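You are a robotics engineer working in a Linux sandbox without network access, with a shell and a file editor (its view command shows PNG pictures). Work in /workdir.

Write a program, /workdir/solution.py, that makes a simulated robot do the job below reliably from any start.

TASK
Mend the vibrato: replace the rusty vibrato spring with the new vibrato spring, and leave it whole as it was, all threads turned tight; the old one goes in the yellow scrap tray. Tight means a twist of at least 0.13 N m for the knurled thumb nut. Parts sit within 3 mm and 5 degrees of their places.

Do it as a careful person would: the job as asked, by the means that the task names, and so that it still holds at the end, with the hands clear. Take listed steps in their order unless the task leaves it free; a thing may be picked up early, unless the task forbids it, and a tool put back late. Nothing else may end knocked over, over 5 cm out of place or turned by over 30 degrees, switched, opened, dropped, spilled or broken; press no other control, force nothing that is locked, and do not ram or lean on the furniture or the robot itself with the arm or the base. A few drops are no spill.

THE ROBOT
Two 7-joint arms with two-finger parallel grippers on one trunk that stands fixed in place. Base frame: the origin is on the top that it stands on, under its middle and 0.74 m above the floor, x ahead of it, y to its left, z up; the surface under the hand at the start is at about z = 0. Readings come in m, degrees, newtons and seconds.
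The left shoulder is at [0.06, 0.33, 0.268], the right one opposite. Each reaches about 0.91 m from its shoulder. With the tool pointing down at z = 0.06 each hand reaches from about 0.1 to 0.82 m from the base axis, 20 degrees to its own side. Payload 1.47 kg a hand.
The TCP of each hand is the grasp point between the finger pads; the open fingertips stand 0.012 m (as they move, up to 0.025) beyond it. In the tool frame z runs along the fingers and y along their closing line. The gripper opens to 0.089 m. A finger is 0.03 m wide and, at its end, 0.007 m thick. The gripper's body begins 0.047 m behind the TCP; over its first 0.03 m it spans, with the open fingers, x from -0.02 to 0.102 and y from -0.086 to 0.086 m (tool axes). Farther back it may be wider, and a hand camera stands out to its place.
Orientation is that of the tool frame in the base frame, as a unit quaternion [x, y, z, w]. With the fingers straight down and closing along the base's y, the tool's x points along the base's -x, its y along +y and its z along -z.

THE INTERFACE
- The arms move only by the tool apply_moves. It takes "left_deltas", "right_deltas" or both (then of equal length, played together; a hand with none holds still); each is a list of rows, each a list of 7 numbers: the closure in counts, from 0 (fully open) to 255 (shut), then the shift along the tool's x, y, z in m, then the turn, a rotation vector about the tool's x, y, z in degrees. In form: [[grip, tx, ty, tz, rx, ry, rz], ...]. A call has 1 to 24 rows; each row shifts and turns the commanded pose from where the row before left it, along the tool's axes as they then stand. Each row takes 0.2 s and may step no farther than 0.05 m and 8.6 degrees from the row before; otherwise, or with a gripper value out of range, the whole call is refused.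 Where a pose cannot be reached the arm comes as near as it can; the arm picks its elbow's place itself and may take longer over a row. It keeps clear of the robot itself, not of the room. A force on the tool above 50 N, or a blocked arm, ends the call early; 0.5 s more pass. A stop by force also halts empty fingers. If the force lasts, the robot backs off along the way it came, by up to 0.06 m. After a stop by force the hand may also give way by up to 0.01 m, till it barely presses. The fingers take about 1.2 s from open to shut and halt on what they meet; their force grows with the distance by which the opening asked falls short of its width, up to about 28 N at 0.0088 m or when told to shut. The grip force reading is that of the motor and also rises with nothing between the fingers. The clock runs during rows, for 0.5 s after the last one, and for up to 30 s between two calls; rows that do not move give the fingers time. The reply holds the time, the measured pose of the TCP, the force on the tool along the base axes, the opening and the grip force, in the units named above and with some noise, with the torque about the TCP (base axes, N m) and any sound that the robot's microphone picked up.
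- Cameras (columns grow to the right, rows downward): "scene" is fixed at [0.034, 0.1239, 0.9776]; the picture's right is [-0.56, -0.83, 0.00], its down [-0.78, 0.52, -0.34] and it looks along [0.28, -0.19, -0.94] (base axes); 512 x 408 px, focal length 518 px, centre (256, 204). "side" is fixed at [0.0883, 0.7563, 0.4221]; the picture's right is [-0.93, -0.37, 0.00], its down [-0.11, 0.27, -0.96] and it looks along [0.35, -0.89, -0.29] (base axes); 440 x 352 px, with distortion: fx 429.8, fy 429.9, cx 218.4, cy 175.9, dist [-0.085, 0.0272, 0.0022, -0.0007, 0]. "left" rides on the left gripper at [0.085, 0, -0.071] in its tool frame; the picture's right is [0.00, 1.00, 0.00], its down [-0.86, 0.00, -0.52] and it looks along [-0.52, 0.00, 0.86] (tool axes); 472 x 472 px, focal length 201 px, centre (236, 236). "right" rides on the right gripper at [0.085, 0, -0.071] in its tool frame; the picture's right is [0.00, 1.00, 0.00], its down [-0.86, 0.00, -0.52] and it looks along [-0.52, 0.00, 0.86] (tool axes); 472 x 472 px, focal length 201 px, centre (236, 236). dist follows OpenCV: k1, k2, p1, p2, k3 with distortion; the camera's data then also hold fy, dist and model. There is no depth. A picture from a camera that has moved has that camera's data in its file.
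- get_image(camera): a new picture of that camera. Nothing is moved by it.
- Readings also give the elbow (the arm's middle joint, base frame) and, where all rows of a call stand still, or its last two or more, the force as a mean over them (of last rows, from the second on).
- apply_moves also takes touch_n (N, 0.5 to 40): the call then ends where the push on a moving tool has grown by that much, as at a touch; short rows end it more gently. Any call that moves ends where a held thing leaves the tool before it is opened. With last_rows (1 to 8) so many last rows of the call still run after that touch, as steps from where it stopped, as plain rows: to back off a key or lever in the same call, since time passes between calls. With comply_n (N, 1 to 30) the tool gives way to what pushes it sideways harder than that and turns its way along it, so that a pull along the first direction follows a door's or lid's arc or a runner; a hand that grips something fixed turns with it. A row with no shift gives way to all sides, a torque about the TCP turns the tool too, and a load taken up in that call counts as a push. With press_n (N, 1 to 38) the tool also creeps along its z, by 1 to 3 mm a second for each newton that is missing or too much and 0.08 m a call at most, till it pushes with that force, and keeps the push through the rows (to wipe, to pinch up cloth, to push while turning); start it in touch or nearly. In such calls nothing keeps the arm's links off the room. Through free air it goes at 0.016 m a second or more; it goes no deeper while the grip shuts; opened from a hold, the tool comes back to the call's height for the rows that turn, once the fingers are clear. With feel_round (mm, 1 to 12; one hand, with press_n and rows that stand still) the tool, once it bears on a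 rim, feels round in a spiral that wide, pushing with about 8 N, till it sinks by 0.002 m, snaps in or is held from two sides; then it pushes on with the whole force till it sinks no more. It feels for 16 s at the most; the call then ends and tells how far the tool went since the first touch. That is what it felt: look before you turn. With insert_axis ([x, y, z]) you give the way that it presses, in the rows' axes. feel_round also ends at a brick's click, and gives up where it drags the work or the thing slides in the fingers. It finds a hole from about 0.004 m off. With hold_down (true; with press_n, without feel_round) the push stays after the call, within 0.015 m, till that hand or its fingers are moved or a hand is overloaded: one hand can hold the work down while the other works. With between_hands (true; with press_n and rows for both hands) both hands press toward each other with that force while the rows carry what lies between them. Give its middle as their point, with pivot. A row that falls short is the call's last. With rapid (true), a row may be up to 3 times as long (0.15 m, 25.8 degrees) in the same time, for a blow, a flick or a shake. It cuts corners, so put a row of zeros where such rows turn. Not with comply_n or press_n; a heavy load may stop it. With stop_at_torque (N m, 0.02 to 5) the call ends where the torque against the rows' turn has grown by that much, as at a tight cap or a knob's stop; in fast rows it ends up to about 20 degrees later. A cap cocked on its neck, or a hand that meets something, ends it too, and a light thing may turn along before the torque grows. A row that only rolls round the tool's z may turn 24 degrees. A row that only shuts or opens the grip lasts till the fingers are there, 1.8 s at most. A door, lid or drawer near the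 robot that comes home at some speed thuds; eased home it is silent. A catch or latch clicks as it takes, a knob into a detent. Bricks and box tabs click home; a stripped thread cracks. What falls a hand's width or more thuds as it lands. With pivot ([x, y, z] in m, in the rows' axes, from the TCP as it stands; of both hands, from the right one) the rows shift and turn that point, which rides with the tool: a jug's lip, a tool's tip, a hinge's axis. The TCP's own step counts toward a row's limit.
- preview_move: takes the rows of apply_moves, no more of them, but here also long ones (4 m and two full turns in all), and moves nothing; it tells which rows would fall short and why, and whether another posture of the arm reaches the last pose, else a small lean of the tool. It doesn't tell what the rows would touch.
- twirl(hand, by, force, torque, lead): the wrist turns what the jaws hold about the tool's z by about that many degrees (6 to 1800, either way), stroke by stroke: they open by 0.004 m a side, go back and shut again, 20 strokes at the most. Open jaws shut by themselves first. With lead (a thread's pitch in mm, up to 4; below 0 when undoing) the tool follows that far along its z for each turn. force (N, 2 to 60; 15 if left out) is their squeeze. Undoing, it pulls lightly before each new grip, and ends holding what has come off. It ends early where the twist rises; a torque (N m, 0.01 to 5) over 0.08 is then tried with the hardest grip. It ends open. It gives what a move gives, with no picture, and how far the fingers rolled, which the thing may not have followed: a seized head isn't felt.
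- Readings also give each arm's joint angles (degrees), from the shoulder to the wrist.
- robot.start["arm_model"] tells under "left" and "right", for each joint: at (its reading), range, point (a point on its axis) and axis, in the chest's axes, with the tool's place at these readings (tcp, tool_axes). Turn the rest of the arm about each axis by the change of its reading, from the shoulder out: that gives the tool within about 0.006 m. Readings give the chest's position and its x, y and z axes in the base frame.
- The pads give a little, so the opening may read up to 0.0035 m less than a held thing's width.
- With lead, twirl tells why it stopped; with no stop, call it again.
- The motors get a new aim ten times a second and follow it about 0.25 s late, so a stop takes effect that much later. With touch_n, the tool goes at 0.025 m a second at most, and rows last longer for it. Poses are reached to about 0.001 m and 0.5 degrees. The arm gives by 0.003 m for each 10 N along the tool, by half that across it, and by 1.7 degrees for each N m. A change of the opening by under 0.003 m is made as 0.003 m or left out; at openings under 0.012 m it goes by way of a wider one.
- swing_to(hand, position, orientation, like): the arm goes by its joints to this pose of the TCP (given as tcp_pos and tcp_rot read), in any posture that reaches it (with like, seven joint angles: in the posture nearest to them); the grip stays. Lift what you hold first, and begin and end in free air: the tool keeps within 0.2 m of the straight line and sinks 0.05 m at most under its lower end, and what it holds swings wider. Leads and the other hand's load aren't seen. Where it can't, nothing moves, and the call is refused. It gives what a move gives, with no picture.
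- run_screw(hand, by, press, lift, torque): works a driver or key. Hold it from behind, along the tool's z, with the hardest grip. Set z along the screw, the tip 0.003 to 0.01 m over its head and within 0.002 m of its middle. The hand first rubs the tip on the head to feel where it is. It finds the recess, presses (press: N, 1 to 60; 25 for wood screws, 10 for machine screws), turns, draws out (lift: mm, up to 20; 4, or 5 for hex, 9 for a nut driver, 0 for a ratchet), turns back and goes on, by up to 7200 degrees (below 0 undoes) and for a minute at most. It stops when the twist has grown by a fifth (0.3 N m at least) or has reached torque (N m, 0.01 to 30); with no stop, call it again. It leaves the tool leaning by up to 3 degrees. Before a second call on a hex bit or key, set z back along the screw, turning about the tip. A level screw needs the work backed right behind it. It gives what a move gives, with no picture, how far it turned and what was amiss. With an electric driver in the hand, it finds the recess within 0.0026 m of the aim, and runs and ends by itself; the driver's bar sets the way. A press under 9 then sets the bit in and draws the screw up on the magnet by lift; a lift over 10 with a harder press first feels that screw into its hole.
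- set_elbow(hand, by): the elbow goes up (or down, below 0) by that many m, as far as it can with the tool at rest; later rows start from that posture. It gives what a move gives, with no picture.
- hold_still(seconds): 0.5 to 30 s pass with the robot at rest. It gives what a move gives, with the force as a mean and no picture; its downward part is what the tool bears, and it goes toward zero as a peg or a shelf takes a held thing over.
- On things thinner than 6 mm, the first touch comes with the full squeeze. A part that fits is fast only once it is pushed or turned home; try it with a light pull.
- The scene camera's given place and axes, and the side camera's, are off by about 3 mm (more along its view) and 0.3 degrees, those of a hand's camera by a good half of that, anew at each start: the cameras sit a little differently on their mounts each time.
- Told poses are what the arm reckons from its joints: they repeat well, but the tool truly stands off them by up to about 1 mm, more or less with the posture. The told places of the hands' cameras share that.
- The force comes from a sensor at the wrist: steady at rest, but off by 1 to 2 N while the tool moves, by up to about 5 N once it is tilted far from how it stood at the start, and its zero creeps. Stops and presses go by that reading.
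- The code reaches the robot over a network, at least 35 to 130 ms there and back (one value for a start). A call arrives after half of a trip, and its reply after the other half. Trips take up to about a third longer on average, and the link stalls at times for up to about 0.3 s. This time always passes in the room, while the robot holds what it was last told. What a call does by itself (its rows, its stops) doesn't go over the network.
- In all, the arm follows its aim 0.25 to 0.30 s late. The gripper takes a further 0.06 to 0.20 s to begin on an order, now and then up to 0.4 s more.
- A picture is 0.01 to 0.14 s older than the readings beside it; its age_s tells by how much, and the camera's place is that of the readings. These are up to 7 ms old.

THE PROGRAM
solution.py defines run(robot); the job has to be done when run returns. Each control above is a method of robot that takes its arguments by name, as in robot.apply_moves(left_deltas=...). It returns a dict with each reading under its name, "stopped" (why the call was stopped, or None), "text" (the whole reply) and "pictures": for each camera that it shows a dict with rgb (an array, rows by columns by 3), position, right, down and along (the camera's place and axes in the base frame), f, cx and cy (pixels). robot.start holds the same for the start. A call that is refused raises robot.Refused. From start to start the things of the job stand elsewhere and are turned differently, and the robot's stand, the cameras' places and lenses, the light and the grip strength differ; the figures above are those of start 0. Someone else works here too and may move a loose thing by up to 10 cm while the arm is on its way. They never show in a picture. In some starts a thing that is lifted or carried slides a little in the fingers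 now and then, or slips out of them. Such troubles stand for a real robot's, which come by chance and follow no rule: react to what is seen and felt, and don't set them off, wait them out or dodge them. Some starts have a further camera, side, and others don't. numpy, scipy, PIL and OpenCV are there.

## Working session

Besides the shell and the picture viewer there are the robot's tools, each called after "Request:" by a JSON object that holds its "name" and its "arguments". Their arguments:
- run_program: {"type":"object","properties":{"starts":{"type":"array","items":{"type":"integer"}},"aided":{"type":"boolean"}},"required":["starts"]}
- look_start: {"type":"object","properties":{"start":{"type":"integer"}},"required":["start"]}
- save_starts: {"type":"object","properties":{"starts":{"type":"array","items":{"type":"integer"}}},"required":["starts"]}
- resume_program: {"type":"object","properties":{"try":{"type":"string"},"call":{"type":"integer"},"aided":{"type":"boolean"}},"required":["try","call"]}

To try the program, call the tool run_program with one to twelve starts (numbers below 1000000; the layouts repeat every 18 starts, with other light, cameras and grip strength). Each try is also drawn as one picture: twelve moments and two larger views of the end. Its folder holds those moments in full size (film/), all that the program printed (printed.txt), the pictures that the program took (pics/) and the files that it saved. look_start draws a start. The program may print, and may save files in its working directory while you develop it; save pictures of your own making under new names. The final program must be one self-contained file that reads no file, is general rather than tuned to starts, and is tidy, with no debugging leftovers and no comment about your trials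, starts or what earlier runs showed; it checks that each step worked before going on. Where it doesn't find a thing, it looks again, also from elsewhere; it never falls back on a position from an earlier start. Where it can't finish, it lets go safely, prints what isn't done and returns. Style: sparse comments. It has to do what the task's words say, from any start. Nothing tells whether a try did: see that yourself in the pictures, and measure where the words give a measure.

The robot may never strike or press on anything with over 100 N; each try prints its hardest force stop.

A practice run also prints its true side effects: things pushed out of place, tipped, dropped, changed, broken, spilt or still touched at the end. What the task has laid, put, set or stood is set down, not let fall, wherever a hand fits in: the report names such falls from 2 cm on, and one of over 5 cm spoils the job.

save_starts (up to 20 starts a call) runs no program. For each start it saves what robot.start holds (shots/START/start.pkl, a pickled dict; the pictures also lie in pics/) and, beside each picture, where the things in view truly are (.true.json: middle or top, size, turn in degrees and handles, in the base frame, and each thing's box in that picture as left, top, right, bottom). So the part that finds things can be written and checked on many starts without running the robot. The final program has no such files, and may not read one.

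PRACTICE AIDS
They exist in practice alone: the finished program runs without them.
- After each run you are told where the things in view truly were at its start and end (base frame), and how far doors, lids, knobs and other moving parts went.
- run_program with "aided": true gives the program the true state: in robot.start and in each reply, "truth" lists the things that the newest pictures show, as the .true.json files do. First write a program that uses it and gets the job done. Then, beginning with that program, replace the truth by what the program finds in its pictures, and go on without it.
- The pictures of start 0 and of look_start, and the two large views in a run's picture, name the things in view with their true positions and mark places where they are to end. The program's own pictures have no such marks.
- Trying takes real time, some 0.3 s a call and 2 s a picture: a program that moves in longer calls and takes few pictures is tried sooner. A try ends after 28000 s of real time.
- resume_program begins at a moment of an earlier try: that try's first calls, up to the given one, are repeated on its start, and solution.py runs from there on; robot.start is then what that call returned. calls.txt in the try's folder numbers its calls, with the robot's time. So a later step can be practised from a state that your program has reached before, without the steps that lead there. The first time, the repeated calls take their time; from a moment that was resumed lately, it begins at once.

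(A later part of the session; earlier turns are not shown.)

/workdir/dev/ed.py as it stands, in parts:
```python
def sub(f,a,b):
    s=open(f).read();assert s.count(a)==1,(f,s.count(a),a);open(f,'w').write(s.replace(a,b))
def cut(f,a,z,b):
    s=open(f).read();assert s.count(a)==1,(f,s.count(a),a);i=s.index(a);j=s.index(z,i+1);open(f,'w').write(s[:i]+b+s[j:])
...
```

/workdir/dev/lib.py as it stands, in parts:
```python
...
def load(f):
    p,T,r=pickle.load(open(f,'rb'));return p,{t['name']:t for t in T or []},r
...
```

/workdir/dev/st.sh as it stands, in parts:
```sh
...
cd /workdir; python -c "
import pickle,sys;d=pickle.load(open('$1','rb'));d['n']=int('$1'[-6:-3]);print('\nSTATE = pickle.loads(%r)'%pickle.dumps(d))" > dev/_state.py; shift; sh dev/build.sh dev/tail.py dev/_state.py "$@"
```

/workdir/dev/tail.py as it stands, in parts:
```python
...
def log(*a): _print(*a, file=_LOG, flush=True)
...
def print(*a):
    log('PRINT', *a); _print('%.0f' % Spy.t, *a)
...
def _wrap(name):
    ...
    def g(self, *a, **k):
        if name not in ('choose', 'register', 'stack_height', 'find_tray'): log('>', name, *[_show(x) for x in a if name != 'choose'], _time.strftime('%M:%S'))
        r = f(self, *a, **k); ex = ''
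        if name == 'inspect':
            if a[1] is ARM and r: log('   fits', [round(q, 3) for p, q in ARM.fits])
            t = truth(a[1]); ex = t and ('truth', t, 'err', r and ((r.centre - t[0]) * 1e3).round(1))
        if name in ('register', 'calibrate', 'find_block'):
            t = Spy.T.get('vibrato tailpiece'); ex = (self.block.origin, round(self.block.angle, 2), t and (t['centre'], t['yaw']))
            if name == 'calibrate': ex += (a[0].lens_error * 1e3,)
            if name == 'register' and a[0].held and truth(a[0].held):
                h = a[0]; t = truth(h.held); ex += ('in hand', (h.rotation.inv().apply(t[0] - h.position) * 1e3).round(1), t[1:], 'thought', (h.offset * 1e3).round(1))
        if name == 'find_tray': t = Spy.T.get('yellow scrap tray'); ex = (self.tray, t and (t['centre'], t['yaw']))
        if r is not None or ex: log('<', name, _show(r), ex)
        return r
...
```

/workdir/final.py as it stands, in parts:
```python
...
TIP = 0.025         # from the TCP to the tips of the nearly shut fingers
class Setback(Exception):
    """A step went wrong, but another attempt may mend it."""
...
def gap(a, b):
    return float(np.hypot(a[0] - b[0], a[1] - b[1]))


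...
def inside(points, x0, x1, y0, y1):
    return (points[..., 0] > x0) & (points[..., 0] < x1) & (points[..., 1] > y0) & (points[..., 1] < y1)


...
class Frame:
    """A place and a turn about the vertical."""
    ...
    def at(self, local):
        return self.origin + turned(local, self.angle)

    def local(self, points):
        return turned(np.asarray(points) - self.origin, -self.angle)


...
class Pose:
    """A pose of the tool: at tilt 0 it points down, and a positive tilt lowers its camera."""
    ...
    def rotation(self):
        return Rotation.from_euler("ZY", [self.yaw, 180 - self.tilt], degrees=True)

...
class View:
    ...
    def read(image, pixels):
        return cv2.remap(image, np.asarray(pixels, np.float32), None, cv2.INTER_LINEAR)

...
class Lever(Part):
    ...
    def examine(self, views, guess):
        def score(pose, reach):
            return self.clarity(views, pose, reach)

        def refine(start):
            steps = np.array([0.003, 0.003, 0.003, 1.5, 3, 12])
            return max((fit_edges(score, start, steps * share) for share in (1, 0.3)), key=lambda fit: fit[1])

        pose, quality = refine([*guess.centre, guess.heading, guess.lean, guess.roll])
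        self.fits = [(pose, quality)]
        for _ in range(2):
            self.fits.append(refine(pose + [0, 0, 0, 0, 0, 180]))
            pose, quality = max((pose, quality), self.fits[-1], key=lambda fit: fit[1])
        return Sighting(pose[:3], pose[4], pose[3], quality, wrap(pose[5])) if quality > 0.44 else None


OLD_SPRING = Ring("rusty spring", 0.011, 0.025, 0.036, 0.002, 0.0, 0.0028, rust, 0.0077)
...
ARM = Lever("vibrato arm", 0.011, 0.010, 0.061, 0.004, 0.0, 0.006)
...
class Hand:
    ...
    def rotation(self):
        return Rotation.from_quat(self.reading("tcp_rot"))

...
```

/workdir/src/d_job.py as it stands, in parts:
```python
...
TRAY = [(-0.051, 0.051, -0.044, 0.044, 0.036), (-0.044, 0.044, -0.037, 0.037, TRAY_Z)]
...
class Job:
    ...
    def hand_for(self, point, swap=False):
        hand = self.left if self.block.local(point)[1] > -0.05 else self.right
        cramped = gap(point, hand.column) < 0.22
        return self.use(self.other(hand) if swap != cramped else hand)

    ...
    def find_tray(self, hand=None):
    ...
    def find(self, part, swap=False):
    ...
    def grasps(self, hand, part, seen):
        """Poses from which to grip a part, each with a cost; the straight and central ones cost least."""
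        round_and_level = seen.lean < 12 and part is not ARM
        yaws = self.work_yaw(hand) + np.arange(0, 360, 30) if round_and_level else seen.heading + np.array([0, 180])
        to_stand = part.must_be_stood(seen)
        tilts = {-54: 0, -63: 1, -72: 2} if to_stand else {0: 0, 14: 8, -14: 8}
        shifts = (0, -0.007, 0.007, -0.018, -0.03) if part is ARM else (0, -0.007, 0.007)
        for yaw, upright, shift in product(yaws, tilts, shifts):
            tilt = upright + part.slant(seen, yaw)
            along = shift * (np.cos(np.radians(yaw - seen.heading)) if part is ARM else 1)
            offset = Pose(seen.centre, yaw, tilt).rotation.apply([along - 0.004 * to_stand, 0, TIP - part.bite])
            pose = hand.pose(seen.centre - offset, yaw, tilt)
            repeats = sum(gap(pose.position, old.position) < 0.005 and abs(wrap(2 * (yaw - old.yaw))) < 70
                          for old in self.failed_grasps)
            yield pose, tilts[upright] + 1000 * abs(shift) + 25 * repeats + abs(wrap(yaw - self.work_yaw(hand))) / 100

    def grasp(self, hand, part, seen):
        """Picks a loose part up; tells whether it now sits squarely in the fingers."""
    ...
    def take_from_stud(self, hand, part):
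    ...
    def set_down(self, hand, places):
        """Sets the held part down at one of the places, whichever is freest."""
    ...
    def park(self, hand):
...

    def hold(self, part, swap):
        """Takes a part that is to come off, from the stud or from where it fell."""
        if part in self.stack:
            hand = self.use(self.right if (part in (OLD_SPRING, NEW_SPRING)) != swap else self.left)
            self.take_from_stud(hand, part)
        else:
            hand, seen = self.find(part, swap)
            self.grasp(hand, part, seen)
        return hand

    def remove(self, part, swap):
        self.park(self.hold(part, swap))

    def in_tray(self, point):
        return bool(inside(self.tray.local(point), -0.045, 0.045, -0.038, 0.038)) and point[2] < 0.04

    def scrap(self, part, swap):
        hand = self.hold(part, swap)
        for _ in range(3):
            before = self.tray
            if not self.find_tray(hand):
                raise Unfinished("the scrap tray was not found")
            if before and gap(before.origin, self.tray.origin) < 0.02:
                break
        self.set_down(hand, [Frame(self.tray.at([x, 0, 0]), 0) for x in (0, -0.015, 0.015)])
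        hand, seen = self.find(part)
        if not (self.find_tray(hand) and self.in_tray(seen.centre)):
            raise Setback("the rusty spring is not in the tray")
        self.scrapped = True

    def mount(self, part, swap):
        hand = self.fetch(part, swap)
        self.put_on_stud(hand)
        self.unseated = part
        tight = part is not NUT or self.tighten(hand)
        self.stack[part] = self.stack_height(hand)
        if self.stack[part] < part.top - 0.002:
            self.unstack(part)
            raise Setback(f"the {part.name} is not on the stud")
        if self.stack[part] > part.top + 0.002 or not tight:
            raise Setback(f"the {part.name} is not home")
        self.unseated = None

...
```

```bash
cd /workdir && awk '/^341/,0' runs/025_start41/log.txt | cut -c1-260 | head -90; cat dev/ed.py dev/br.sh dev/show.py; ls runs/025_start41 | tail -30
```

```text
341    pic 341_left
PRINT 341 dropped at 0.18 (array([0.031, 0.024, 0.052]), (-90.0, 6))
342    l 746.2 apply 1  [0.302, 0.1573, 0.2004] Fz 0.4 op 0.0888 J [29, -33, 5, 151, 3, 61, -57]  
343    pic 343_left
> inspect left vibrato arm S([0.2676 0.0764 0.0275] lean -8 head 117.9 q 0.38 roll -90) 44:11
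344    l 751.0 apply 5  [0.1414, 0.0991, 0.1319] Fz 0.4 op 0.0888 J [42, -45, 30, 166, 25, 57, -11]  
345    pic 345_left
346    l 752.9 apply 6  [0.3187, 0.1942, 0.1316] Fz 0.3 op 0.0888 J [18, -27, 9, 159, 6, 47, -39]  
347    pic 347_left
   fits [0.449, 0.38, 0.38]
< inspect S([0.3118 0.1037 0.0445] lean -6 head 89.1 q 0.45 roll -1) ('truth', (array([0.312 , 0.1042, 0.0525]), -90.0, 6), 'err', array([-0.2, -0.6, -8. ]))
> grasp left vibrato arm S([0.3118 0.1037 0.0445] lean -6 head 89.1 q 0.45 roll -1) 44:35
< choose P([0.3118 0.1031 0.0666] 89 20) 
349    l 768.2 apply 6  [0.3112, 0.1029, 0.1322] Fz -0.2 op 0.0348 J [25, -6, 24, 139, -12, 62, -34]  
350    l 770.9 apply 10 {'touch_n': 3} [0.3118, 0.103, 0.0864] Fz 0.0 op 0.0348 J [24, 0, 24, 141, -16, 54, -30]  
351    l 773.3 apply 10 {'touch_n': 3.0} [0.3123, 0.103, 0.0719] Fz 0.5 op 0.0348 J [24, 2, 24, 141, -18, 52, -28] stopped in row 9 (left hand): TOUCH; the commanded pose now lies on the row's line, a 
PRINT    the fingers met something on their way to the vibrato arm
> recover 45:03
352    l 774.7 apply 4  [0.3114, 0.1032, 0.1319] Fz -0.1 op 0.0348 J [25, -6, 24, 139, -12, 61, -34]  
> inspect left vibrato arm S([0.3118 0.1037 0.0445] lean -6 head 89.1 q 0.45 roll -1) 45:06
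353    l 776.2 apply 4  [0.2129, 0.1849, 0.1313] Fz 0.7 op 0.0888 J [34, -52, 10, 173, 9, 59, -55]  
354    pic 354_left
355    l 778.0 apply 6  [0.4129, 0.1823, 0.131] Fz 0.8 op 0.0888 J [22, -8, 0, 143, 0, 45, -68]  
356    pic 356_left
   fits [0.559, 0.43, 0.43]
< inspect S([0.312  0.103  0.0448] lean -6 head 89.3 q 0.56 roll -4) ('truth', (array([0.312 , 0.1042, 0.0525]), -90.0, 6), 'err', array([-0. , -1.2, -7.7]))
> grasp left vibrato arm S([0.312  0.103  0.0448] lean -6 head 89.3 q 0.56 roll -4) 45:12
< choose P([0.3119 0.1024 0.067 ] 89 20) 
358    l 780.0 apply 4  [0.3109, 0.1021, 0.1321] Fz 0.0 op 0.0348 J [31, -5, 18, 138, -13, 62, -33]  
359    l 782.7 apply 10 {'touch_n': 3} [0.3115, 0.103, 0.0872] Fz -0.1 op 0.0348 J [30, 0, 18, 141, -16, 55, -30]  
360    l 785.4 apply 11 {'touch_n': 3.0} [0.3115, 0.1029, 0.072] Fz 0.5 op 0.0348 J [30, 2, 18, 141, -17, 52, -28] stopped in row 11 (left hand): TOUCH; the commanded pose now lies on the row's line,  
PRINT    the fingers met something on their way to the vibrato arm
> recover 45:23
361    l 786.8 apply 4  [0.3112, 0.1027, 0.1323] Fz 0.1 op 0.0348 J [30, -5, 18, 139, -12, 62, -33]  
362    l 787.6 apply 1  [0.3115, 0.1032, 0.1697] Fz -0.2 op 0.0348 J [30, -9, 18, 136, -10, 68, -36]  
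363    l 790.2 apply 10  [0.3005, 0.4494, 0.3015] Fz 0.3 op 0.0348 J [0, -44, -18, 139, -13, 83, -41]  
> inspect right vibrato arm S([0.312  0.103  0.0448] lean -6 head 89.3 q 0.56 roll -4) 45:32
364    r 793.6 apply 14  [0.4123, 0.062, 0.1313] Fz -0.4 op 0.0888 J [62, 17, -15, 111, 5, 51, -45]  
365    pic 365_right
366    r 795.7 apply 6  [0.2116, 0.0649, 0.1322] Fz -0.4 op 0.0888 J [73, -1, -4, 135, 0, 45, -20]  
367    pic 367_right
   fits [0.518, 0.404, 0.404]
< inspect S([0.313  0.1055 0.0453] lean -6 head 89.1 q 0.52 roll -3) ('truth', (array([0.312 , 0.1042, 0.0525]), -90.0, 6), 'err', array([ 1. ,  1.3, -7.2]))
> grasp right vibrato arm S([0.313  0.1055 0.0453] lean -6 head 89.1 q 0.52 roll -3) 45:44
< choose P([0.3131 0.1103 0.0669] -91 -6) 
369    r 798.2 apply 3  [0.3123, 0.1099, 0.1308] Fz -0.8 op 0.0348 J [71, 11, -12, 122, 8, 42, -35]  
370    r 800.8 apply 9 {'touch_n': 3} [0.3125, 0.1098, 0.0869] Fz -0.3 op 0.0348 J [70, 15, -11, 124, 10, 35, -37]  
371    r 803.1 apply 10 {'touch_n': 3.0} [0.3128, 0.1101, 0.0743] Fz 0.4 op 0.0348 J [69, 17, -10, 124, 11, 34, -38] stopped in row 9 (right hand): TOUCH; the commanded pose now lies on the row's line,  
PRINT    the fingers met something on their way to the vibrato arm
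> recover 45:57
372    r 804.3 apply 3  [0.312, 0.1094, 0.1316] Fz -0.4 op 0.0348 J [70, 10, -11, 122, 7, 42, -35]  
373    r 805.3 apply 1  [0.3125, 0.1101, 0.1703] Fz -0.8 op 0.0348 J [69, 7, -11, 119, 5, 47, -34]  
374    r 808.9 apply 15  [0.297, -0.4507, 0.2994] Fz -0.7 op 0.0348 J [28, -56, -34, 139, -28, 92, -23]  
> inspect left vibrato arm S([0.313  0.1055 0.0453] lean -6 head 89.1 q 0.52 roll -3) 46:03
375    l 811.3 apply 5  [0.2995, 0.2537, 0.3004] Fz 0.3 op 0.0888 J [18, -45, 0, 142, 0, 83, -42]  
376    l 814.0 apply 6  [0.2142, 0.1859, 0.1321] Fz 0.5 op 0.0888 J [36, -52, 7, 173, 6, 59, -53]  
377    pic 377_left
378    l 816.7 apply 6  [0.4128, 0.1829, 0.1325] Fz 0.2 op 0.0888 J [26, -8, -3, 143, 0, 45, -68]  
379    pic 379_left
   fits [0.565, 0.437, 0.437]
< inspect S([0.3116 0.1032 0.0451] lean -6 head 89.2 q 0.56 roll -0) ('truth', (array([0.312 , 0.1042, 0.0525]), -90.0, 6), 'err', array([-0.4, -1. , -7.4]))
> grasp left vibrato arm S([0.3116 0.1032 0.0451] lean -6 head 89.2 q 0.56 roll -0) 46:14
< choose P([0.3116 0.1026 0.0672] 89 20) 
381    l 819.4 apply 4  [0.3109, 0.1025, 0.1319] Fz 0.1 op 0.0348 J [35, -5, 14, 139, -13, 62, -33]  
382    l 822.0 apply 9 {'touch_n': 3} [0.3112, 0.1028, 0.0866] Fz 0.1 op 0.0348 J [34, 0, 14, 141, -16, 54, -30]  
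383    l 824.5 apply 10 {'touch_n': 3.0} [0.3113, 0.1026, 0.0717] Fz 0.5 op 0.0352 J [34, 2, 14, 141, -17, 52, -28] stopped in row 9 (left hand): TOUCH; the commanded pose now lies on the row's line, a 
PRINT    the fingers met something on their way to the vibrato arm
> recover 46:23
384    l 826.0 apply 4  [0.3113, 0.1018, 0.1324] Fz -0.1 op 0.0352 J [34, -5, 15, 138, -12, 62, -33]  
PRINT 7 FAILED 341 384 (-90.0, 6)
REAL 913.2464439868927 44.764252272
def sub(f,a,b):
    s=open(f).read();assert s.count(a)==1,(f,s.count(a),a);open(f,'w').write(s.replace(a,b))
def cut(f,a,z,b):
    s=open(f).read();assert s.count(a)==1,(f,s.count(a),a);i=s.index(a);j=s.index(z,i+1);open(f,'w').write(s[:i]+b+s[j:])
A='/workdir/src/a_head.py';B='/workdir/src/b_vision.py';C='/workdir/src/c_hand.py';D='/workdir/src/d_job.py'
# br.sh log [pattern]: brief log
grep -v -e '   pic' -e '^[0-9]' -e STATE -e '> recover' -e '^< grasp' "$1" | grep -E "${2:-.}" | sed 's/array//g; s/np.float64//g; s/ [0-9][0-9]:[0-9][0-9]$//; s/  */ /g; s/(\[/[/g; s/\])/]/g' | cut -c1-190
import sys,pickle,cv2,numpy as np
# show.py out cols size pkl...
out,cols,size=sys.argv[1],int(sys.argv[2]),int(sys.argv[3]);ims=[]
for f in sys.argv[4:]:
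    p=pickle.load(open(f,'rb'))[0];im=p['rgb'][:,:,::-1];s=size/max(im.shape[:2])
    im=cv2.resize(im,None,fx=s,fy=s,interpolation=cv2.INTER_CUBIC if s>1 else cv2.INTER_AREA);im=(255*(im/255.)**0.8).astype(np.uint8)
    cv2.putText(im,f.split('start')[-1][:-4],(3,14),0,0.5,(0,255,255),1);ims.append(im)
W=np.zeros((size*((len(ims)+cols-1)//cols),size*cols,3),np.uint8)
for k,i in enumerate(ims):W[k//cols*size:k//cols*size+i.shape[0],k%cols*size:k%cols*size+i.shape[1]]=i
cv2.imwrite(out,W)
259_left.pkl
271_left.pkl
273_left.pkl
275_left.pkl
277_left.pkl
292_left.pkl
294_left.pkl
306_left.pkl
308_left.pkl
310_left.pkl
312_left.pkl
327_left.pkl
329_left.pkl
341_left.pkl
343_left.pkl
345_left.pkl
347_left.pkl
354_left.pkl
356_left.pkl
365_right.pkl
367_right.pkl
377_left.pkl
379_left.pkl
calls.txt
film
film.png
log.txt
pics
printed.txt
solution.py
```

```bash
cd /workdir && python dev/show.py v.png 3 520 runs/025_start41/{345_left,347_left,354_left,356_left,365_right,367_right}.pkl; grep -h "< inspect" runs/025_start41/log.txt | sed 's/array//g' | cut -c1-200
```

```text
< inspect S([0.4301 0.2134 0.0202] lean -3 head 99.5 q 0.63 roll 179) ('truth', (([0.4307, 0.2145, 0.02  ]), -81.0, 178), 'err', ([-0.6, -1.1,  0.2]))
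< inspect S([0.3892 0.2363 0.0174] lean 0 head -270.3 q 0.63 roll -2) ('truth', (([0.389, 0.238, 0.017]), -90.0, 0), 'err', ([ 0.2, -1.7,  0.4]))
< inspect S([0.3421 0.2538 0.0173] lean 0 head 96.0 q 0.65 roll -2) ('truth', (([0.3425, 0.2552, 0.017 ]), -84.0, 0), 'err', ([-0.4, -1.4,  0.3]))
< inspect S([0.4425 0.2352 0.0193] lean 4 head 68.0 q 0.57 roll -172) ('truth', (([0.4432, 0.2364, 0.013 ]), -113.0, 168), 'err', ([-0.7, -1.2,  6.3]))
< inspect S([0.3895 0.235  0.0206] lean -3 head 91.2 q 0.64 roll 179) ('truth', (([0.39 , 0.236, 0.021]), -90.0, 178), 'err', ([-0.5, -1. , -0.4]))
< inspect S([0.3903 0.2363 0.0174] lean 0 head -270.3 q 0.62 roll -2) ('truth', (([0.39 , 0.238, 0.017]), -90.0, 0), 'err', ([ 0.3, -1.7,  0.4]))
< inspect S([0.3209 0.0978 0.0447] lean -5 head 70.1 q 0.56 roll 1) ('truth', (([0.3221, 0.0985, 0.0507]), -109.0, 5), 'err', ([-1.2, -0.7, -6. ]))
< inspect S([0.3893 0.2342 0.0172] lean 0 head 89.6 q 0.62 roll -1) ('truth', (([0.389, 0.235, 0.017]), -90.0, 0), 'err', ([ 0.3, -0.8,  0.2]))
< inspect S([0.3943 0.2022 0.0175] lean 0 head 89.9 q 0.63 roll -2) ('truth', (([0.394, 0.203, 0.017]), -90.0, 0), 'err', ([ 0.3, -0.8,  0.5]))
< inspect S([0.3411 0.1687 0.0428] lean 14 head 88.3 q 0.58 roll -2) ('truth', (([0.3413, 0.1703, 0.0424]), -91.0, 14), 'err', ([-0.1, -1.6,  0.4]))
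< inspect S([0.3901 0.2343 0.0172] lean 0 head 89.7 q 0.62 roll -1) ('truth', (([0.39 , 0.235, 0.017]), -90.0, 0), 'err', ([ 0.1, -0.7,  0.2]))
< inspect S([0.3139 0.1596 0.0445] lean 14 head 80.3 q 0.55 roll -5) ('truth', (([0.3145, 0.161 , 0.0441]), -99.0, 15), 'err', ([-0.6, -1.4,  0.4]))
< inspect S([0.39   0.2348 0.0173] lean 0 head 89.4 q 0.63 roll -2) ('truth', (([0.39 , 0.236, 0.017]), -90.0, 0), 'err', ([-0. , -1.2,  0.3]))
< inspect S([0.3254 0.1429 0.0487] lean 16 head 94.9 q 0.55 roll -2) ('truth', (([0.3256, 0.1438, 0.0479]), -85.0, 16), 'err', ([-0.2, -1. ,  0.8]))
< inspect S([0.3906 0.2352 0.0174] lean 0 head 90.2 q 0.62 roll -2) ('truth', (([0.3908, 0.237 , 0.017 ]), -89.0, 0), 'err', ([-0.1, -1.8,  0.4]))
< inspect S([0.3118 0.1037 0.0445] lean -6 head 89.1 q 0.45 roll -1) ('truth', (([0.312 , 0.1042, 0.0525]), -90.0, 6), 'err', ([-0.2, -0.6, -8. ]))
< inspect S([0.312  0.103  0.0448] lean -6 head 89.3 q 0.56 roll -4) ('truth', (([0.312 , 0.1042, 0.0525]), -90.0, 6), 'err', ([-0. , -1.2, -7.7]))
< inspect S([0.313  0.1055 0.0453] lean -6 head 89.1 q 0.52 roll -3) ('truth', (([0.312 , 0.1042, 0.0525]), -90.0, 6), 'err', ([ 1. ,  1.3, -7.2]))
< inspect S([0.3116 0.1032 0.0451] lean -6 head 89.2 q 0.56 roll -0) ('truth', (([0.312 , 0.1042, 0.0525]), -90.0, 6), 'err', ([-0.4, -1. , -7.4]))
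```

View /workdir/v.png

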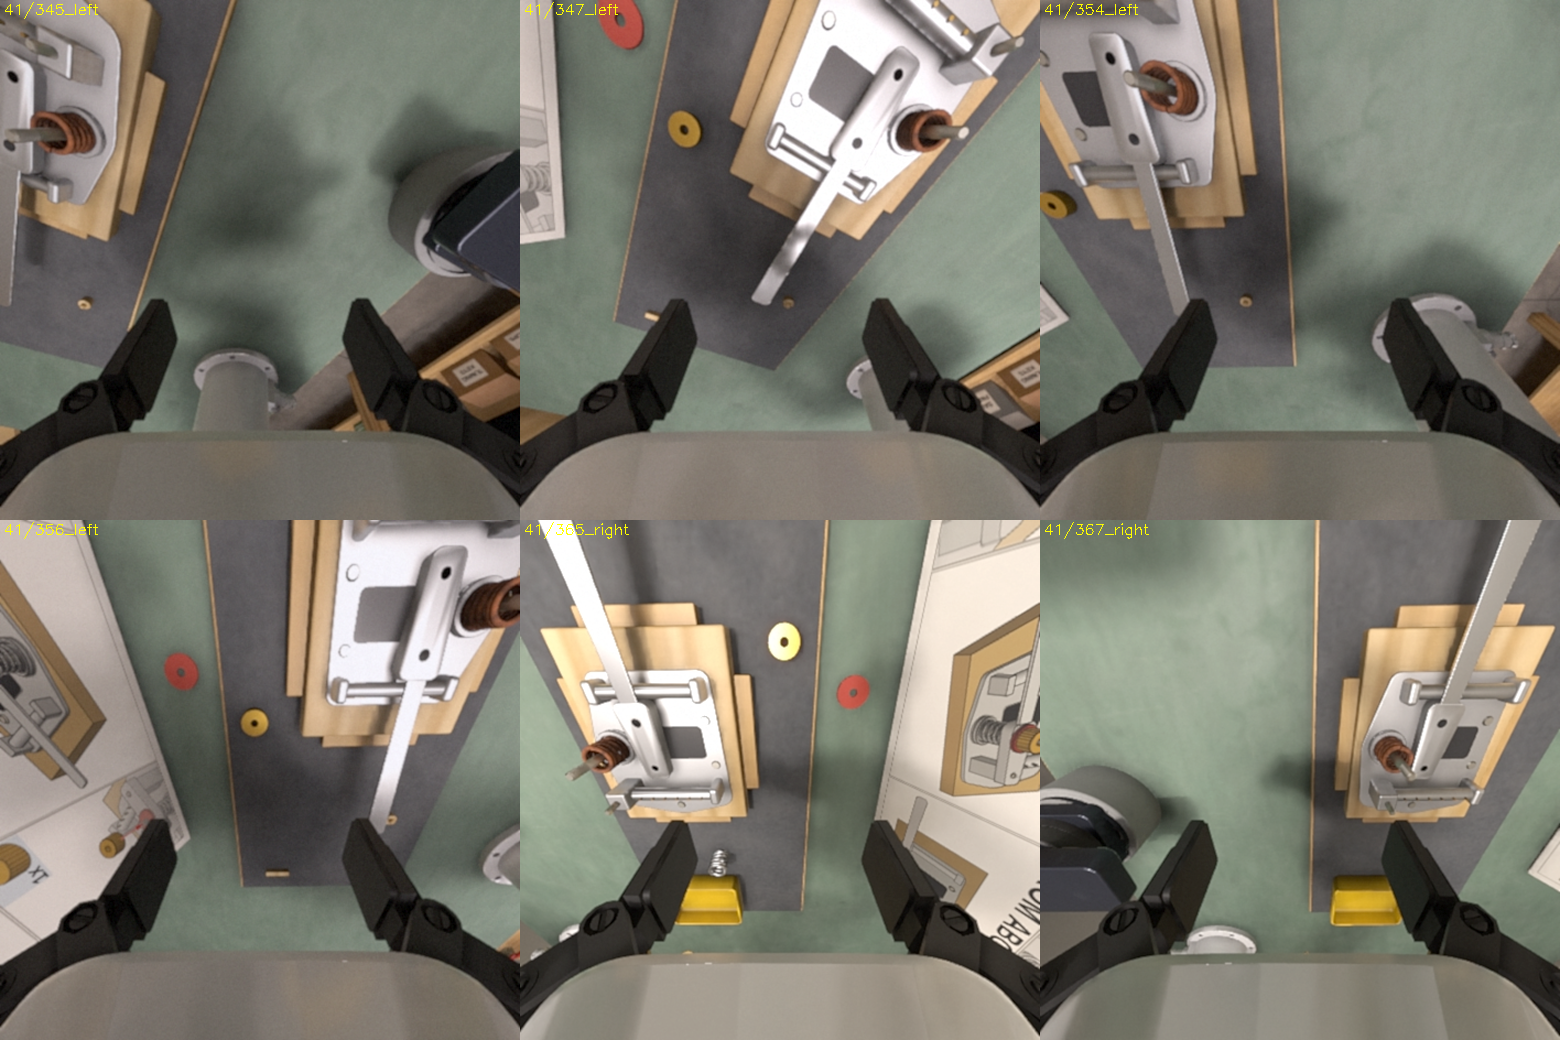

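```bash
cd /workdir && grep -n -i -E "take_from_stud right|find_tray|PRINT|choose|> set_down|> grasp" runs/021_start40/log.txt | sed 's/array//g' | cut -c1-220 | head -50; for d in runs/021_start*; do echo $d $(grep -m1 "< find_tray" $d/log.txt | sed 's/array//g' | cut -c1-110) $(grep -m1 "< calibrate" $d/log.txt | sed 's/array//g'| cut -c1-70); done
```

```text
29:< find_tray True (Frame(origin=([ 0.1988, -0.2057,  0.    ]), angle=175), ([0.203, -0.205, 0.024], -90.0))
44:> set_down left  27:33
45:< choose P([0.3161 0.1024 0.0384] 90 0) 
62:> set_down left  28:25
63:< choose P([0.3161 0.1019 0.0443] 90 0) 
79:> set_down left  29:07
80:< choose P([0.2906 0.1857 0.0381] 90 0) 
89:> take_from_stud right rusty spring 29:35
100:< find_tray True (Frame(origin=([ 0.2024, -0.2066,  0.    ]), angle=5), ([0.203, -0.205, 0.024], -90.0))
101:> set_down right  30:02
102:< choose P([ 0.2174 -0.2051  0.0515] -90 0) 
107:PRINT Setback: nothing took the weight of the rusty spring.
122:> grasp right rusty spring S([ 0.2183 -0.2059  0.0285] lean 0 head 0.0 q 0.77) 30:42
123:< choose P([ 0.2183 -0.2059  0.0515] -90 0) 
134:< find_tray True (Frame(origin=([ 0.2024, -0.2046,  0.    ]), angle=175), ([0.203, -0.205, 0.024], -90.0))
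135:> set_down right  31:09
136:< choose P([ 0.2174 -0.2058  0.053 ] -90 0) 
153:< find_tray True (Frame(origin=([ 0.2024, -0.2046,  0.    ]), angle=175), ([0.204, -0.204, 0.024], -90.0))
167:> grasp right new spring S([ 0.0871 -0.1636  0.0125] lean 0 head 0.0 q 0.67) 32:02
168:< choose P([ 0.0871 -0.1581  0.0348] -90 14) 
175:> set_down right  32:20
176:< choose P([ 0.3121 -0.0931  0.047 ] -90 14) 
188:> grasp right new spring S([ 0.3126 -0.0981  0.0245] lean 0 head 0.0 q 0.83) 32:40
189:< choose P([ 0.3126 -0.0981  0.0475] -90 0) 
225:> grasp left vibrato arm S([0.2903 0.1856 0.0172] lean -1 head 89.0 q 0.70) 33:49
226:< choose P([0.2903 0.1856 0.0382] 89 0) 
262:> grasp left washer S([0.3152 0.1011 0.0243] lean 0 head 0.0 q 0.92) 34:51
263:< choose P([0.3152 0.1011 0.0448] 90 0) 
301:> grasp left thumb nut S([0.3156 0.1027 0.0175] lean 0 head 0.0 q 0.83) 35:56
302:< choose P([0.3156 0.1027 0.0385] 90 0) 
337:PRINT The vibrato is mended.
runs/021_start36 < find_tray True (Frame(origin=([ 0.3095, -0.2058, 0. ]), angle=175), ([0.303, -0.205, 0.024], -90.0)) < calibrate None (([0.2835, 0.0292, 0. ]), np.float64(-0.06), ([0.3
runs/021_start37 < find_tray True (Frame(origin=([ 0.2489, -0.2055, 0. ]), angle=175), ([0.253, -0.205, 0.024], -90.0)) < calibrate None (([0.2311, 0.0311, 0. ]), np.float64(0.17), ([0.26
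runs/021_start39 < find_tray True (Frame(origin=([ 0.2595, -0.256 , 0. ]), angle=0), ([0.253, -0.255, 0.024], -90.0)) < calibrate None (([ 0.2331, -0.0202, 0. ]), np.float64(0.05), ([0
runs/021_start40 < find_tray True (Frame(origin=([ 0.1988, -0.2057, 0. ]), angle=175), ([0.203, -0.205, 0.024], -90.0)) < calibrate None (([0.1812, 0.0308, 0. ]), np.float64(-0.01), ([0.2
runs/021_start41 < find_tray True (Frame(origin=([ 0.3009, -0.1575, 0. ]), angle=0), ([0.303, -0.155, 0.024], -90.0)) < calibrate None (([0.281 , 0.0797, 0. ]), np.float64(0.44), ([0.31
runs/021_start42 < find_tray True (Frame(origin=([ 0.2958, -0.2026, 0. ]), angle=5), ([0.303, -0.205, 0.024], -90.0)) < calibrate None (([0.2835, 0.0306, 0. ]), np.float64(0.3), ([0.318
runs/021_start43 < find_tray True (Frame(origin=([ 0.3025, -0.1566, 0. ]), angle=175), ([0.303, -0.155, 0.024], -90.0)) < calibrate None (([0.2823, 0.0819, 0. ]), np.float64(0.24), ([0.31
runs/021_start44 < find_tray True (Frame(origin=([ 0.2659, -0.1682, 0. ]), angle=55), ([0.264, -0.16, 0.024], -37.0)) < calibrate None (([0.2835, 0.0803, 0. ]), np.float64(0.19), ([0.31
```

```bash
cd /workdir && python - <<'E'
import json,glob,numpy as np,pickle
for d in sorted(glob.glob('shots/*'),key=lambda s:int(s.split('/')[1])):
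    T={}
    for f in glob.glob(d+'/pics/*.true.json'):
        j=json.load(open(f)); j=j if isinstance(j,list) else j.get('things',j)
        for t in j: T[t['name']]=t
    s=pickle.load(open(d+'/start.pkl','rb'))
    col=[np.round(s['arm_model'][h]['point'][0][:2],2) for h in('left','right')]
    g=lambda n:(np.round(T[n]['centre'][:2],3).tolist(),T[n].get('yaw')) if n in T else None
    print(d,col[1],g('vibrato tailpiece'),g('yellow scrap tray'),g('new vibrato spring'))
E
```

```text
shots/0 [ 0.06 -0.33] ([0.318, 0.03], -90.0) ([0.303, -0.205], -90.0) ([0.208, -0.142], -145.0)
shots/1 [ 0.06 -0.33] ([0.268, 0.03], -90.0) ([0.253, -0.205], -90.0) ([0.126, -0.115], -8.0)
shots/2 [ 0.06 -0.33] ([0.318, 0.08], -90.0) ([0.303, -0.155], -90.0) ([0.296, -0.081], -116.0)
shots/3 [ 0.06 -0.33] ([0.268, -0.02], -90.0) ([0.253, -0.255], -90.0) ([0.236, -0.175], 178.0)
shots/4 [ 0.06 -0.33] ([0.218, 0.03], -90.0) ([0.203, -0.205], -90.0) ([0.086, -0.164], -6.0)
shots/5 [ 0.06 -0.33] ([0.318, 0.08], -90.0) ([0.303, -0.155], -90.0) ([0.336, -0.076], 45.0)
shots/6 [ 0.06 -0.33] ([0.318, 0.03], -90.0) ([0.303, -0.205], -90.0) ([0.21, -0.14], 62.0)
shots/7 [ 0.06 -0.33] ([0.318, 0.08], -90.0) ([0.303, -0.155], -90.0) ([0.178, -0.085], -14.0)
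shots/8 [ 0.06 -0.33] ([0.318, 0.08], -90.0) ([0.264, -0.16], -37.0) ([0.259, -0.066], -64.0)
shots/9 [ 0.06 -0.33] ([0.318, 0.08], -90.0) ([0.315, -0.151], -77.0) ([0.202, -0.096], 15.0)
shots/10 [ 0.06 -0.33] ([0.318, 0.08], -90.0) ([0.303, -0.155], -90.0) ([0.193, -0.119], 90.0)
shots/11 [ 0.06 -0.33] ([0.318, 0.08], -90.0) ([0.303, -0.155], -90.0) ([0.211, -0.093], -34.0)
shots/12 [ 0.06 -0.33] ([0.318, 0.08], -90.0) ([0.303, -0.155], -90.0) ([0.194, -0.117], -28.0)
shots/13 [ 0.06 -0.33] ([0.318, 0.08], -90.0) ([0.303, -0.155], -90.0) ([0.233, -0.084], -43.0)
shots/14 [ 0.06 -0.33] ([0.318, -0.02], -90.0) ([0.303, -0.255], -90.0) ([0.334, -0.171], 41.0)
shots/15 [ 0.06 -0.33] ([0.318, 0.08], -90.0) ([0.258, -0.163], -116.0) ([0.273, -0.065], -90.0)
shots/16 [ 0.06 -0.33] ([0.318, 0.08], -90.0) ([0.235, -0.153], 153.0) ([0.347, -0.078], 136.0)
shots/17 [ 0.06 -0.33] ([0.318, 0.08], -90.0) ([0.303, -0.155], -90.0) ([0.193, -0.139], 88.0)
```

```bash
cd /workdir && sed -n 96,142p runs/021_start40/log.txt | sed 's/array//g' | cut -c1-250
```

```text
74    r 299.1 apply 1  [0.1829, 0.0315, 0.0715] Fz 0.1 op 0.022 J [-17, -10, 90, 146, 19, 35, -32]  
75    r 301.9 apply 11  [0.1826, 0.0317, 0.1328] Fz -0.4 op 0.022 J [3, -21, 66, 142, 26, 49, -38]  
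76    r 304.2 apply 8  [0.2511, -0.275, 0.1488] Fz -0.3 op 0.022 J [3, -59, 13, 172, 12, 66, -84]  
77    pic 077_right
< find_tray True (Frame(origin=([ 0.2024, -0.2066,  0.    ]), angle=5), ([0.203, -0.205, 0.024], -90.0))
> set_down right  30:02
< choose P([ 0.2174 -0.2051  0.0515] -90 0) 
79    r 305.7 apply 2  [0.2837, -0.2184, 0.1496] Fz -0.2 op 0.022 J [5, -44, 22, 164, 18, 58, -78]  
80    r 306.6 apply 2  [0.2168, -0.2054, 0.1319] Fz 0.1 op 0.022 J [16, -60, 25, 174, 24, 65, -70]  
81    r 310.0 apply 14 {'touch_n': 3} [0.2176, -0.2052, 0.0631] Fz -0.1 op 0.022 J [24, -43, 23, 180, 24, 42, -66]  
82    r 313.6 apply 15 {'touch_n': 3.0} [0.2177, -0.2054, 0.0574] Fz -0.1 op 0.022 J [24, -41, 24, 181, 24, 40, -66]  
PRINT Setback: nothing took the weight of the rusty spring.
> recover 30:21
83    r 318.5 apply 22 {'touch_n': 3.0} [0.2177, -0.2054, 0.0574] Fz -0.1 op 0.022 J [24, -41, 24, 181, 24, 40, -66]  
84    r 319.7 apply 1  [0.2177, -0.2054, 0.0574] Fz 0.2 op 0.034 J [24, -41, 24, 181, 24, 40, -66]  
85    r 321.1 apply 4  [0.2169, -0.2054, 0.1312] Fz -0.4 op 0.034 J [22, -57, 19, 174, 18, 63, -65]  
STATE 85
86    r 322.2 apply 3  [0.2759, -0.2027, 0.1996] Fz -0.1 op 0.0888 J [14, -45, 14, 158, 11, 67, -69]  
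87    r 323.2 apply 2  [0.2409, -0.2438, 0.1995] Fz 0.1 op 0.0888 J [13, -60, 9, 164, 8, 75, -73]  
88    pic 088_right
> inspect right rusty spring S([ 0.2177 -0.2094  0.02  ] lean 0 head 0.0 q 0.00) 30:38
89    r 324.2 apply 2  [0.2572, -0.2544, 0.132] Fz -0.1 op 0.0888 J [12, -51, 9, 172, 8, 59, -75]  
90    pic 090_right
91    r 325.2 apply 2  [0.2283, -0.2214, 0.1318] Fz 0.2 op 0.0888 J [20, -57, 15, 174, 14, 62, -67]  
92    pic 092_right
< inspect S([ 0.2183 -0.2059  0.0285] lean 0 head 0.0 q 0.77) ('truth', (([ 0.217, -0.206,  0.029]), -90.0, 0), 'err', ([ 1.3,  0.1, -0.5]))
> grasp right rusty spring S([ 0.2183 -0.2059  0.0285] lean 0 head 0.0 q 0.77) 30:42
< choose P([ 0.2183 -0.2059  0.0515] -90 0) 
94    r 326.9 apply 1  [0.2182, -0.2056, 0.1323] Fz 0.1 op 0.0352 J [22, -57, 18, 173, 17, 63, -65]  
95    r 330.1 apply 13 {'touch_n': 3} [0.2189, -0.2054, 0.0694] Fz 0.3 op 0.0352 J [24, -44, 21, 180, 21, 44, -64]  
96    r 334.1 apply 9 {'touch_n': 3.0} [0.219, -0.2058, 0.053] Fz 0.2 op 0.0352 J [81, -59, -64, 176, -63, 61, -11] stopped in row 9 (right hand): TOUCH; the commanded pose now lies on the row's line,  
97    r 335.4 apply 1  [0.2191, -0.2058, 0.053] Fz 0.1 op 0.022 J [81, -59, -64, 176, -63, 61, -11]  
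98    r 337.6 apply 8  [0.2184, -0.2058, 0.133] Fz 0.1 op 0.022 J [81, -72, -45, 171, -44, 78, -14]  
< grasp True 
99    r 338.5 apply 2  [0.2855, -0.2236, 0.1493] Fz -0.3 op 0.022 J [83, -67, -53, 160, -49, 79, -22]  
100    r 339.7 apply 2  [0.253, -0.2774, 0.1497] Fz -0.1 op 0.022 J [68, -81, -48, 167, -47, 89, -30]  
101    r 341.1 set_e 0 {'by': 0.2} [0.2528, -0.2777, 0.1495] Fz -0.2 op 0.022 J [29, -59, -15, 172, -14, 67, -62]  ['right hand out of reach, approached as far as the arm can: row 1']
102    pic 102_right
< find_tray True (Frame(origin=([ 0.2024, -0.2046,  0.    ]), angle=175), ([0.203, -0.205, 0.024], -90.0))
> set_down right  31:09
< choose P([ 0.2174 -0.2058  0.053 ] -90 0) 
104    r 342.6 apply 2  [0.2838, -0.2188, 0.15] Fz 0.0 op 0.022 J [37, -41, -11, 164, -9, 56, -55]  
105    r 343.6 apply 2  [0.217, -0.2062, 0.1321] Fz -0.5 op 0.022 J [42, -56, -4, 174, -4, 61, -48]  
106    r 346.9 apply 14 {'touch_n': 3} [0.2174, -0.2058, 0.0647] Fz -0.3 op 0.022 J [48, -42, -16, 181, -16, 41, -41]  
107    r 349.1 apply 15 {'touch_n': 3.0} [0.2174, -0.2058, 0.053] Fz 0.0 op 0.022 J [55, -40, -29, 180, -30, 39, -33] stopped in row 8 (right hand): TOUCH; the commanded pose now lies on the row's line,  
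108    r 350.2 apply 1  [0.2174, -0.2058, 0.053] Fz 0.0 op 0.034 J [55, -40, -29, 180, -30, 39, -33]  
109    r 351.6 apply 4  [0.2169, -0.2063, 0.1317] Fz 0.1 op 0.034 J [58, -59, -22, 174, -21, 64, -34]  
```

```bash
cd /workdir && python - <<'E'
exec(open('dev/ed.py').read())
sub(B,"""        self.fits = [(pose, quality)]
        for _ in range(2):
            self.fits.append(refine(pose + [0, 0, 0, 0, 0, 180]))
            pose, quality = max((pose, quality), self.fits[-1], key=lambda fit: fit[1])
""","""        for _ in range(2):
            pose, quality = max((pose, quality), refine(pose + [0, 0, 0, 0, 0, 180]), key=lambda fit: fit[1])
""")
sub('dev/tail.py',"""            if a[1] is ARM and r: log('   fits', [round(q, 3) for p, q in ARM.fits])
""","")
sub(D,"""        shifts = (0, -0.007, 0.007, -0.018, -0.03) if part is ARM else (0, -0.007, 0.007)
""","""        shifts = (0, -0.007, 0.007) + (-0.018, -0.03, 0.035, 0.048, 0.062) * (part is ARM and not on_edge(seen.roll))
""")
sub(D,"""            offset = Pose(seen.centre, yaw, tilt).rotation.apply([along - 0.004 * to_stand, 0, TIP - part.bite])
""","""            bite = part.bite + 0.004 * (shift > 0.02 and abs(seen.roll) > 90)
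            offset = Pose(seen.centre, yaw, tilt).rotation.apply([along - 0.004 * to_stand, 0, TIP - bite])
""")
cut(D,"    def hold(self, part, swap):","    def mount(self, part, swap):",'''    def hold(self, part, swap):
        """Takes a part that is to come off, from the stud or from where it fell."""
        if part in self.stack:
            hand = self.hand_for((part is OLD_SPRING and self.tray or self.block).origin, swap)
            self.take_from_stud(hand, part)
        else:
            hand, seen = self.find(part, swap)
            self.grasp(hand, part, seen)
        return hand

    def remove(self, part, swap):
        self.park(self.hold(part, swap))

    def in_tray(self, part, swap):
        hand, seen = self.find(part, swap)
        return self.find_tray(hand) and inside(self.tray.local(seen.centre), *TRAY[1][:4]) and seen.centre[2] < 0.04

    def scrap(self, part, swap):
        if part in self.stack or not self.in_tray(part, swap):
            hand = self.hold(part, swap)
            for _ in range(3):
                before = self.tray
                if not self.find_tray(hand):
                    raise Setback("the scrap tray was not found")
                if before and gap(before.origin, self.tray.origin) < 0.02:
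                    break
            self.set_down(hand, [Frame(self.tray.at([x, 0, 0]), 0) for x in (0, -0.015, 0.015)])
            if not self.in_tray(part, swap):
                raise Setback("the rusty spring is not in the tray")
        self.scrapped = True
        self.fallen.pop(part, None)

''')
E
grep -n "Unfinished" src/*.py; grep -n "op 0.0[01][0-9]" runs/025_start41/log.txt | head -5; grep -h -A6 "> grasp.*vibrato arm" runs/025_start41/log.txt | grep -o "op 0.0[0-2][0-9]*" | sort | uniq -c
```

```text
src/a_head.py:19:class Unfinished(Exception):
     24 op 0.022
      2 op 0.0224
      2 op 0.0232
```

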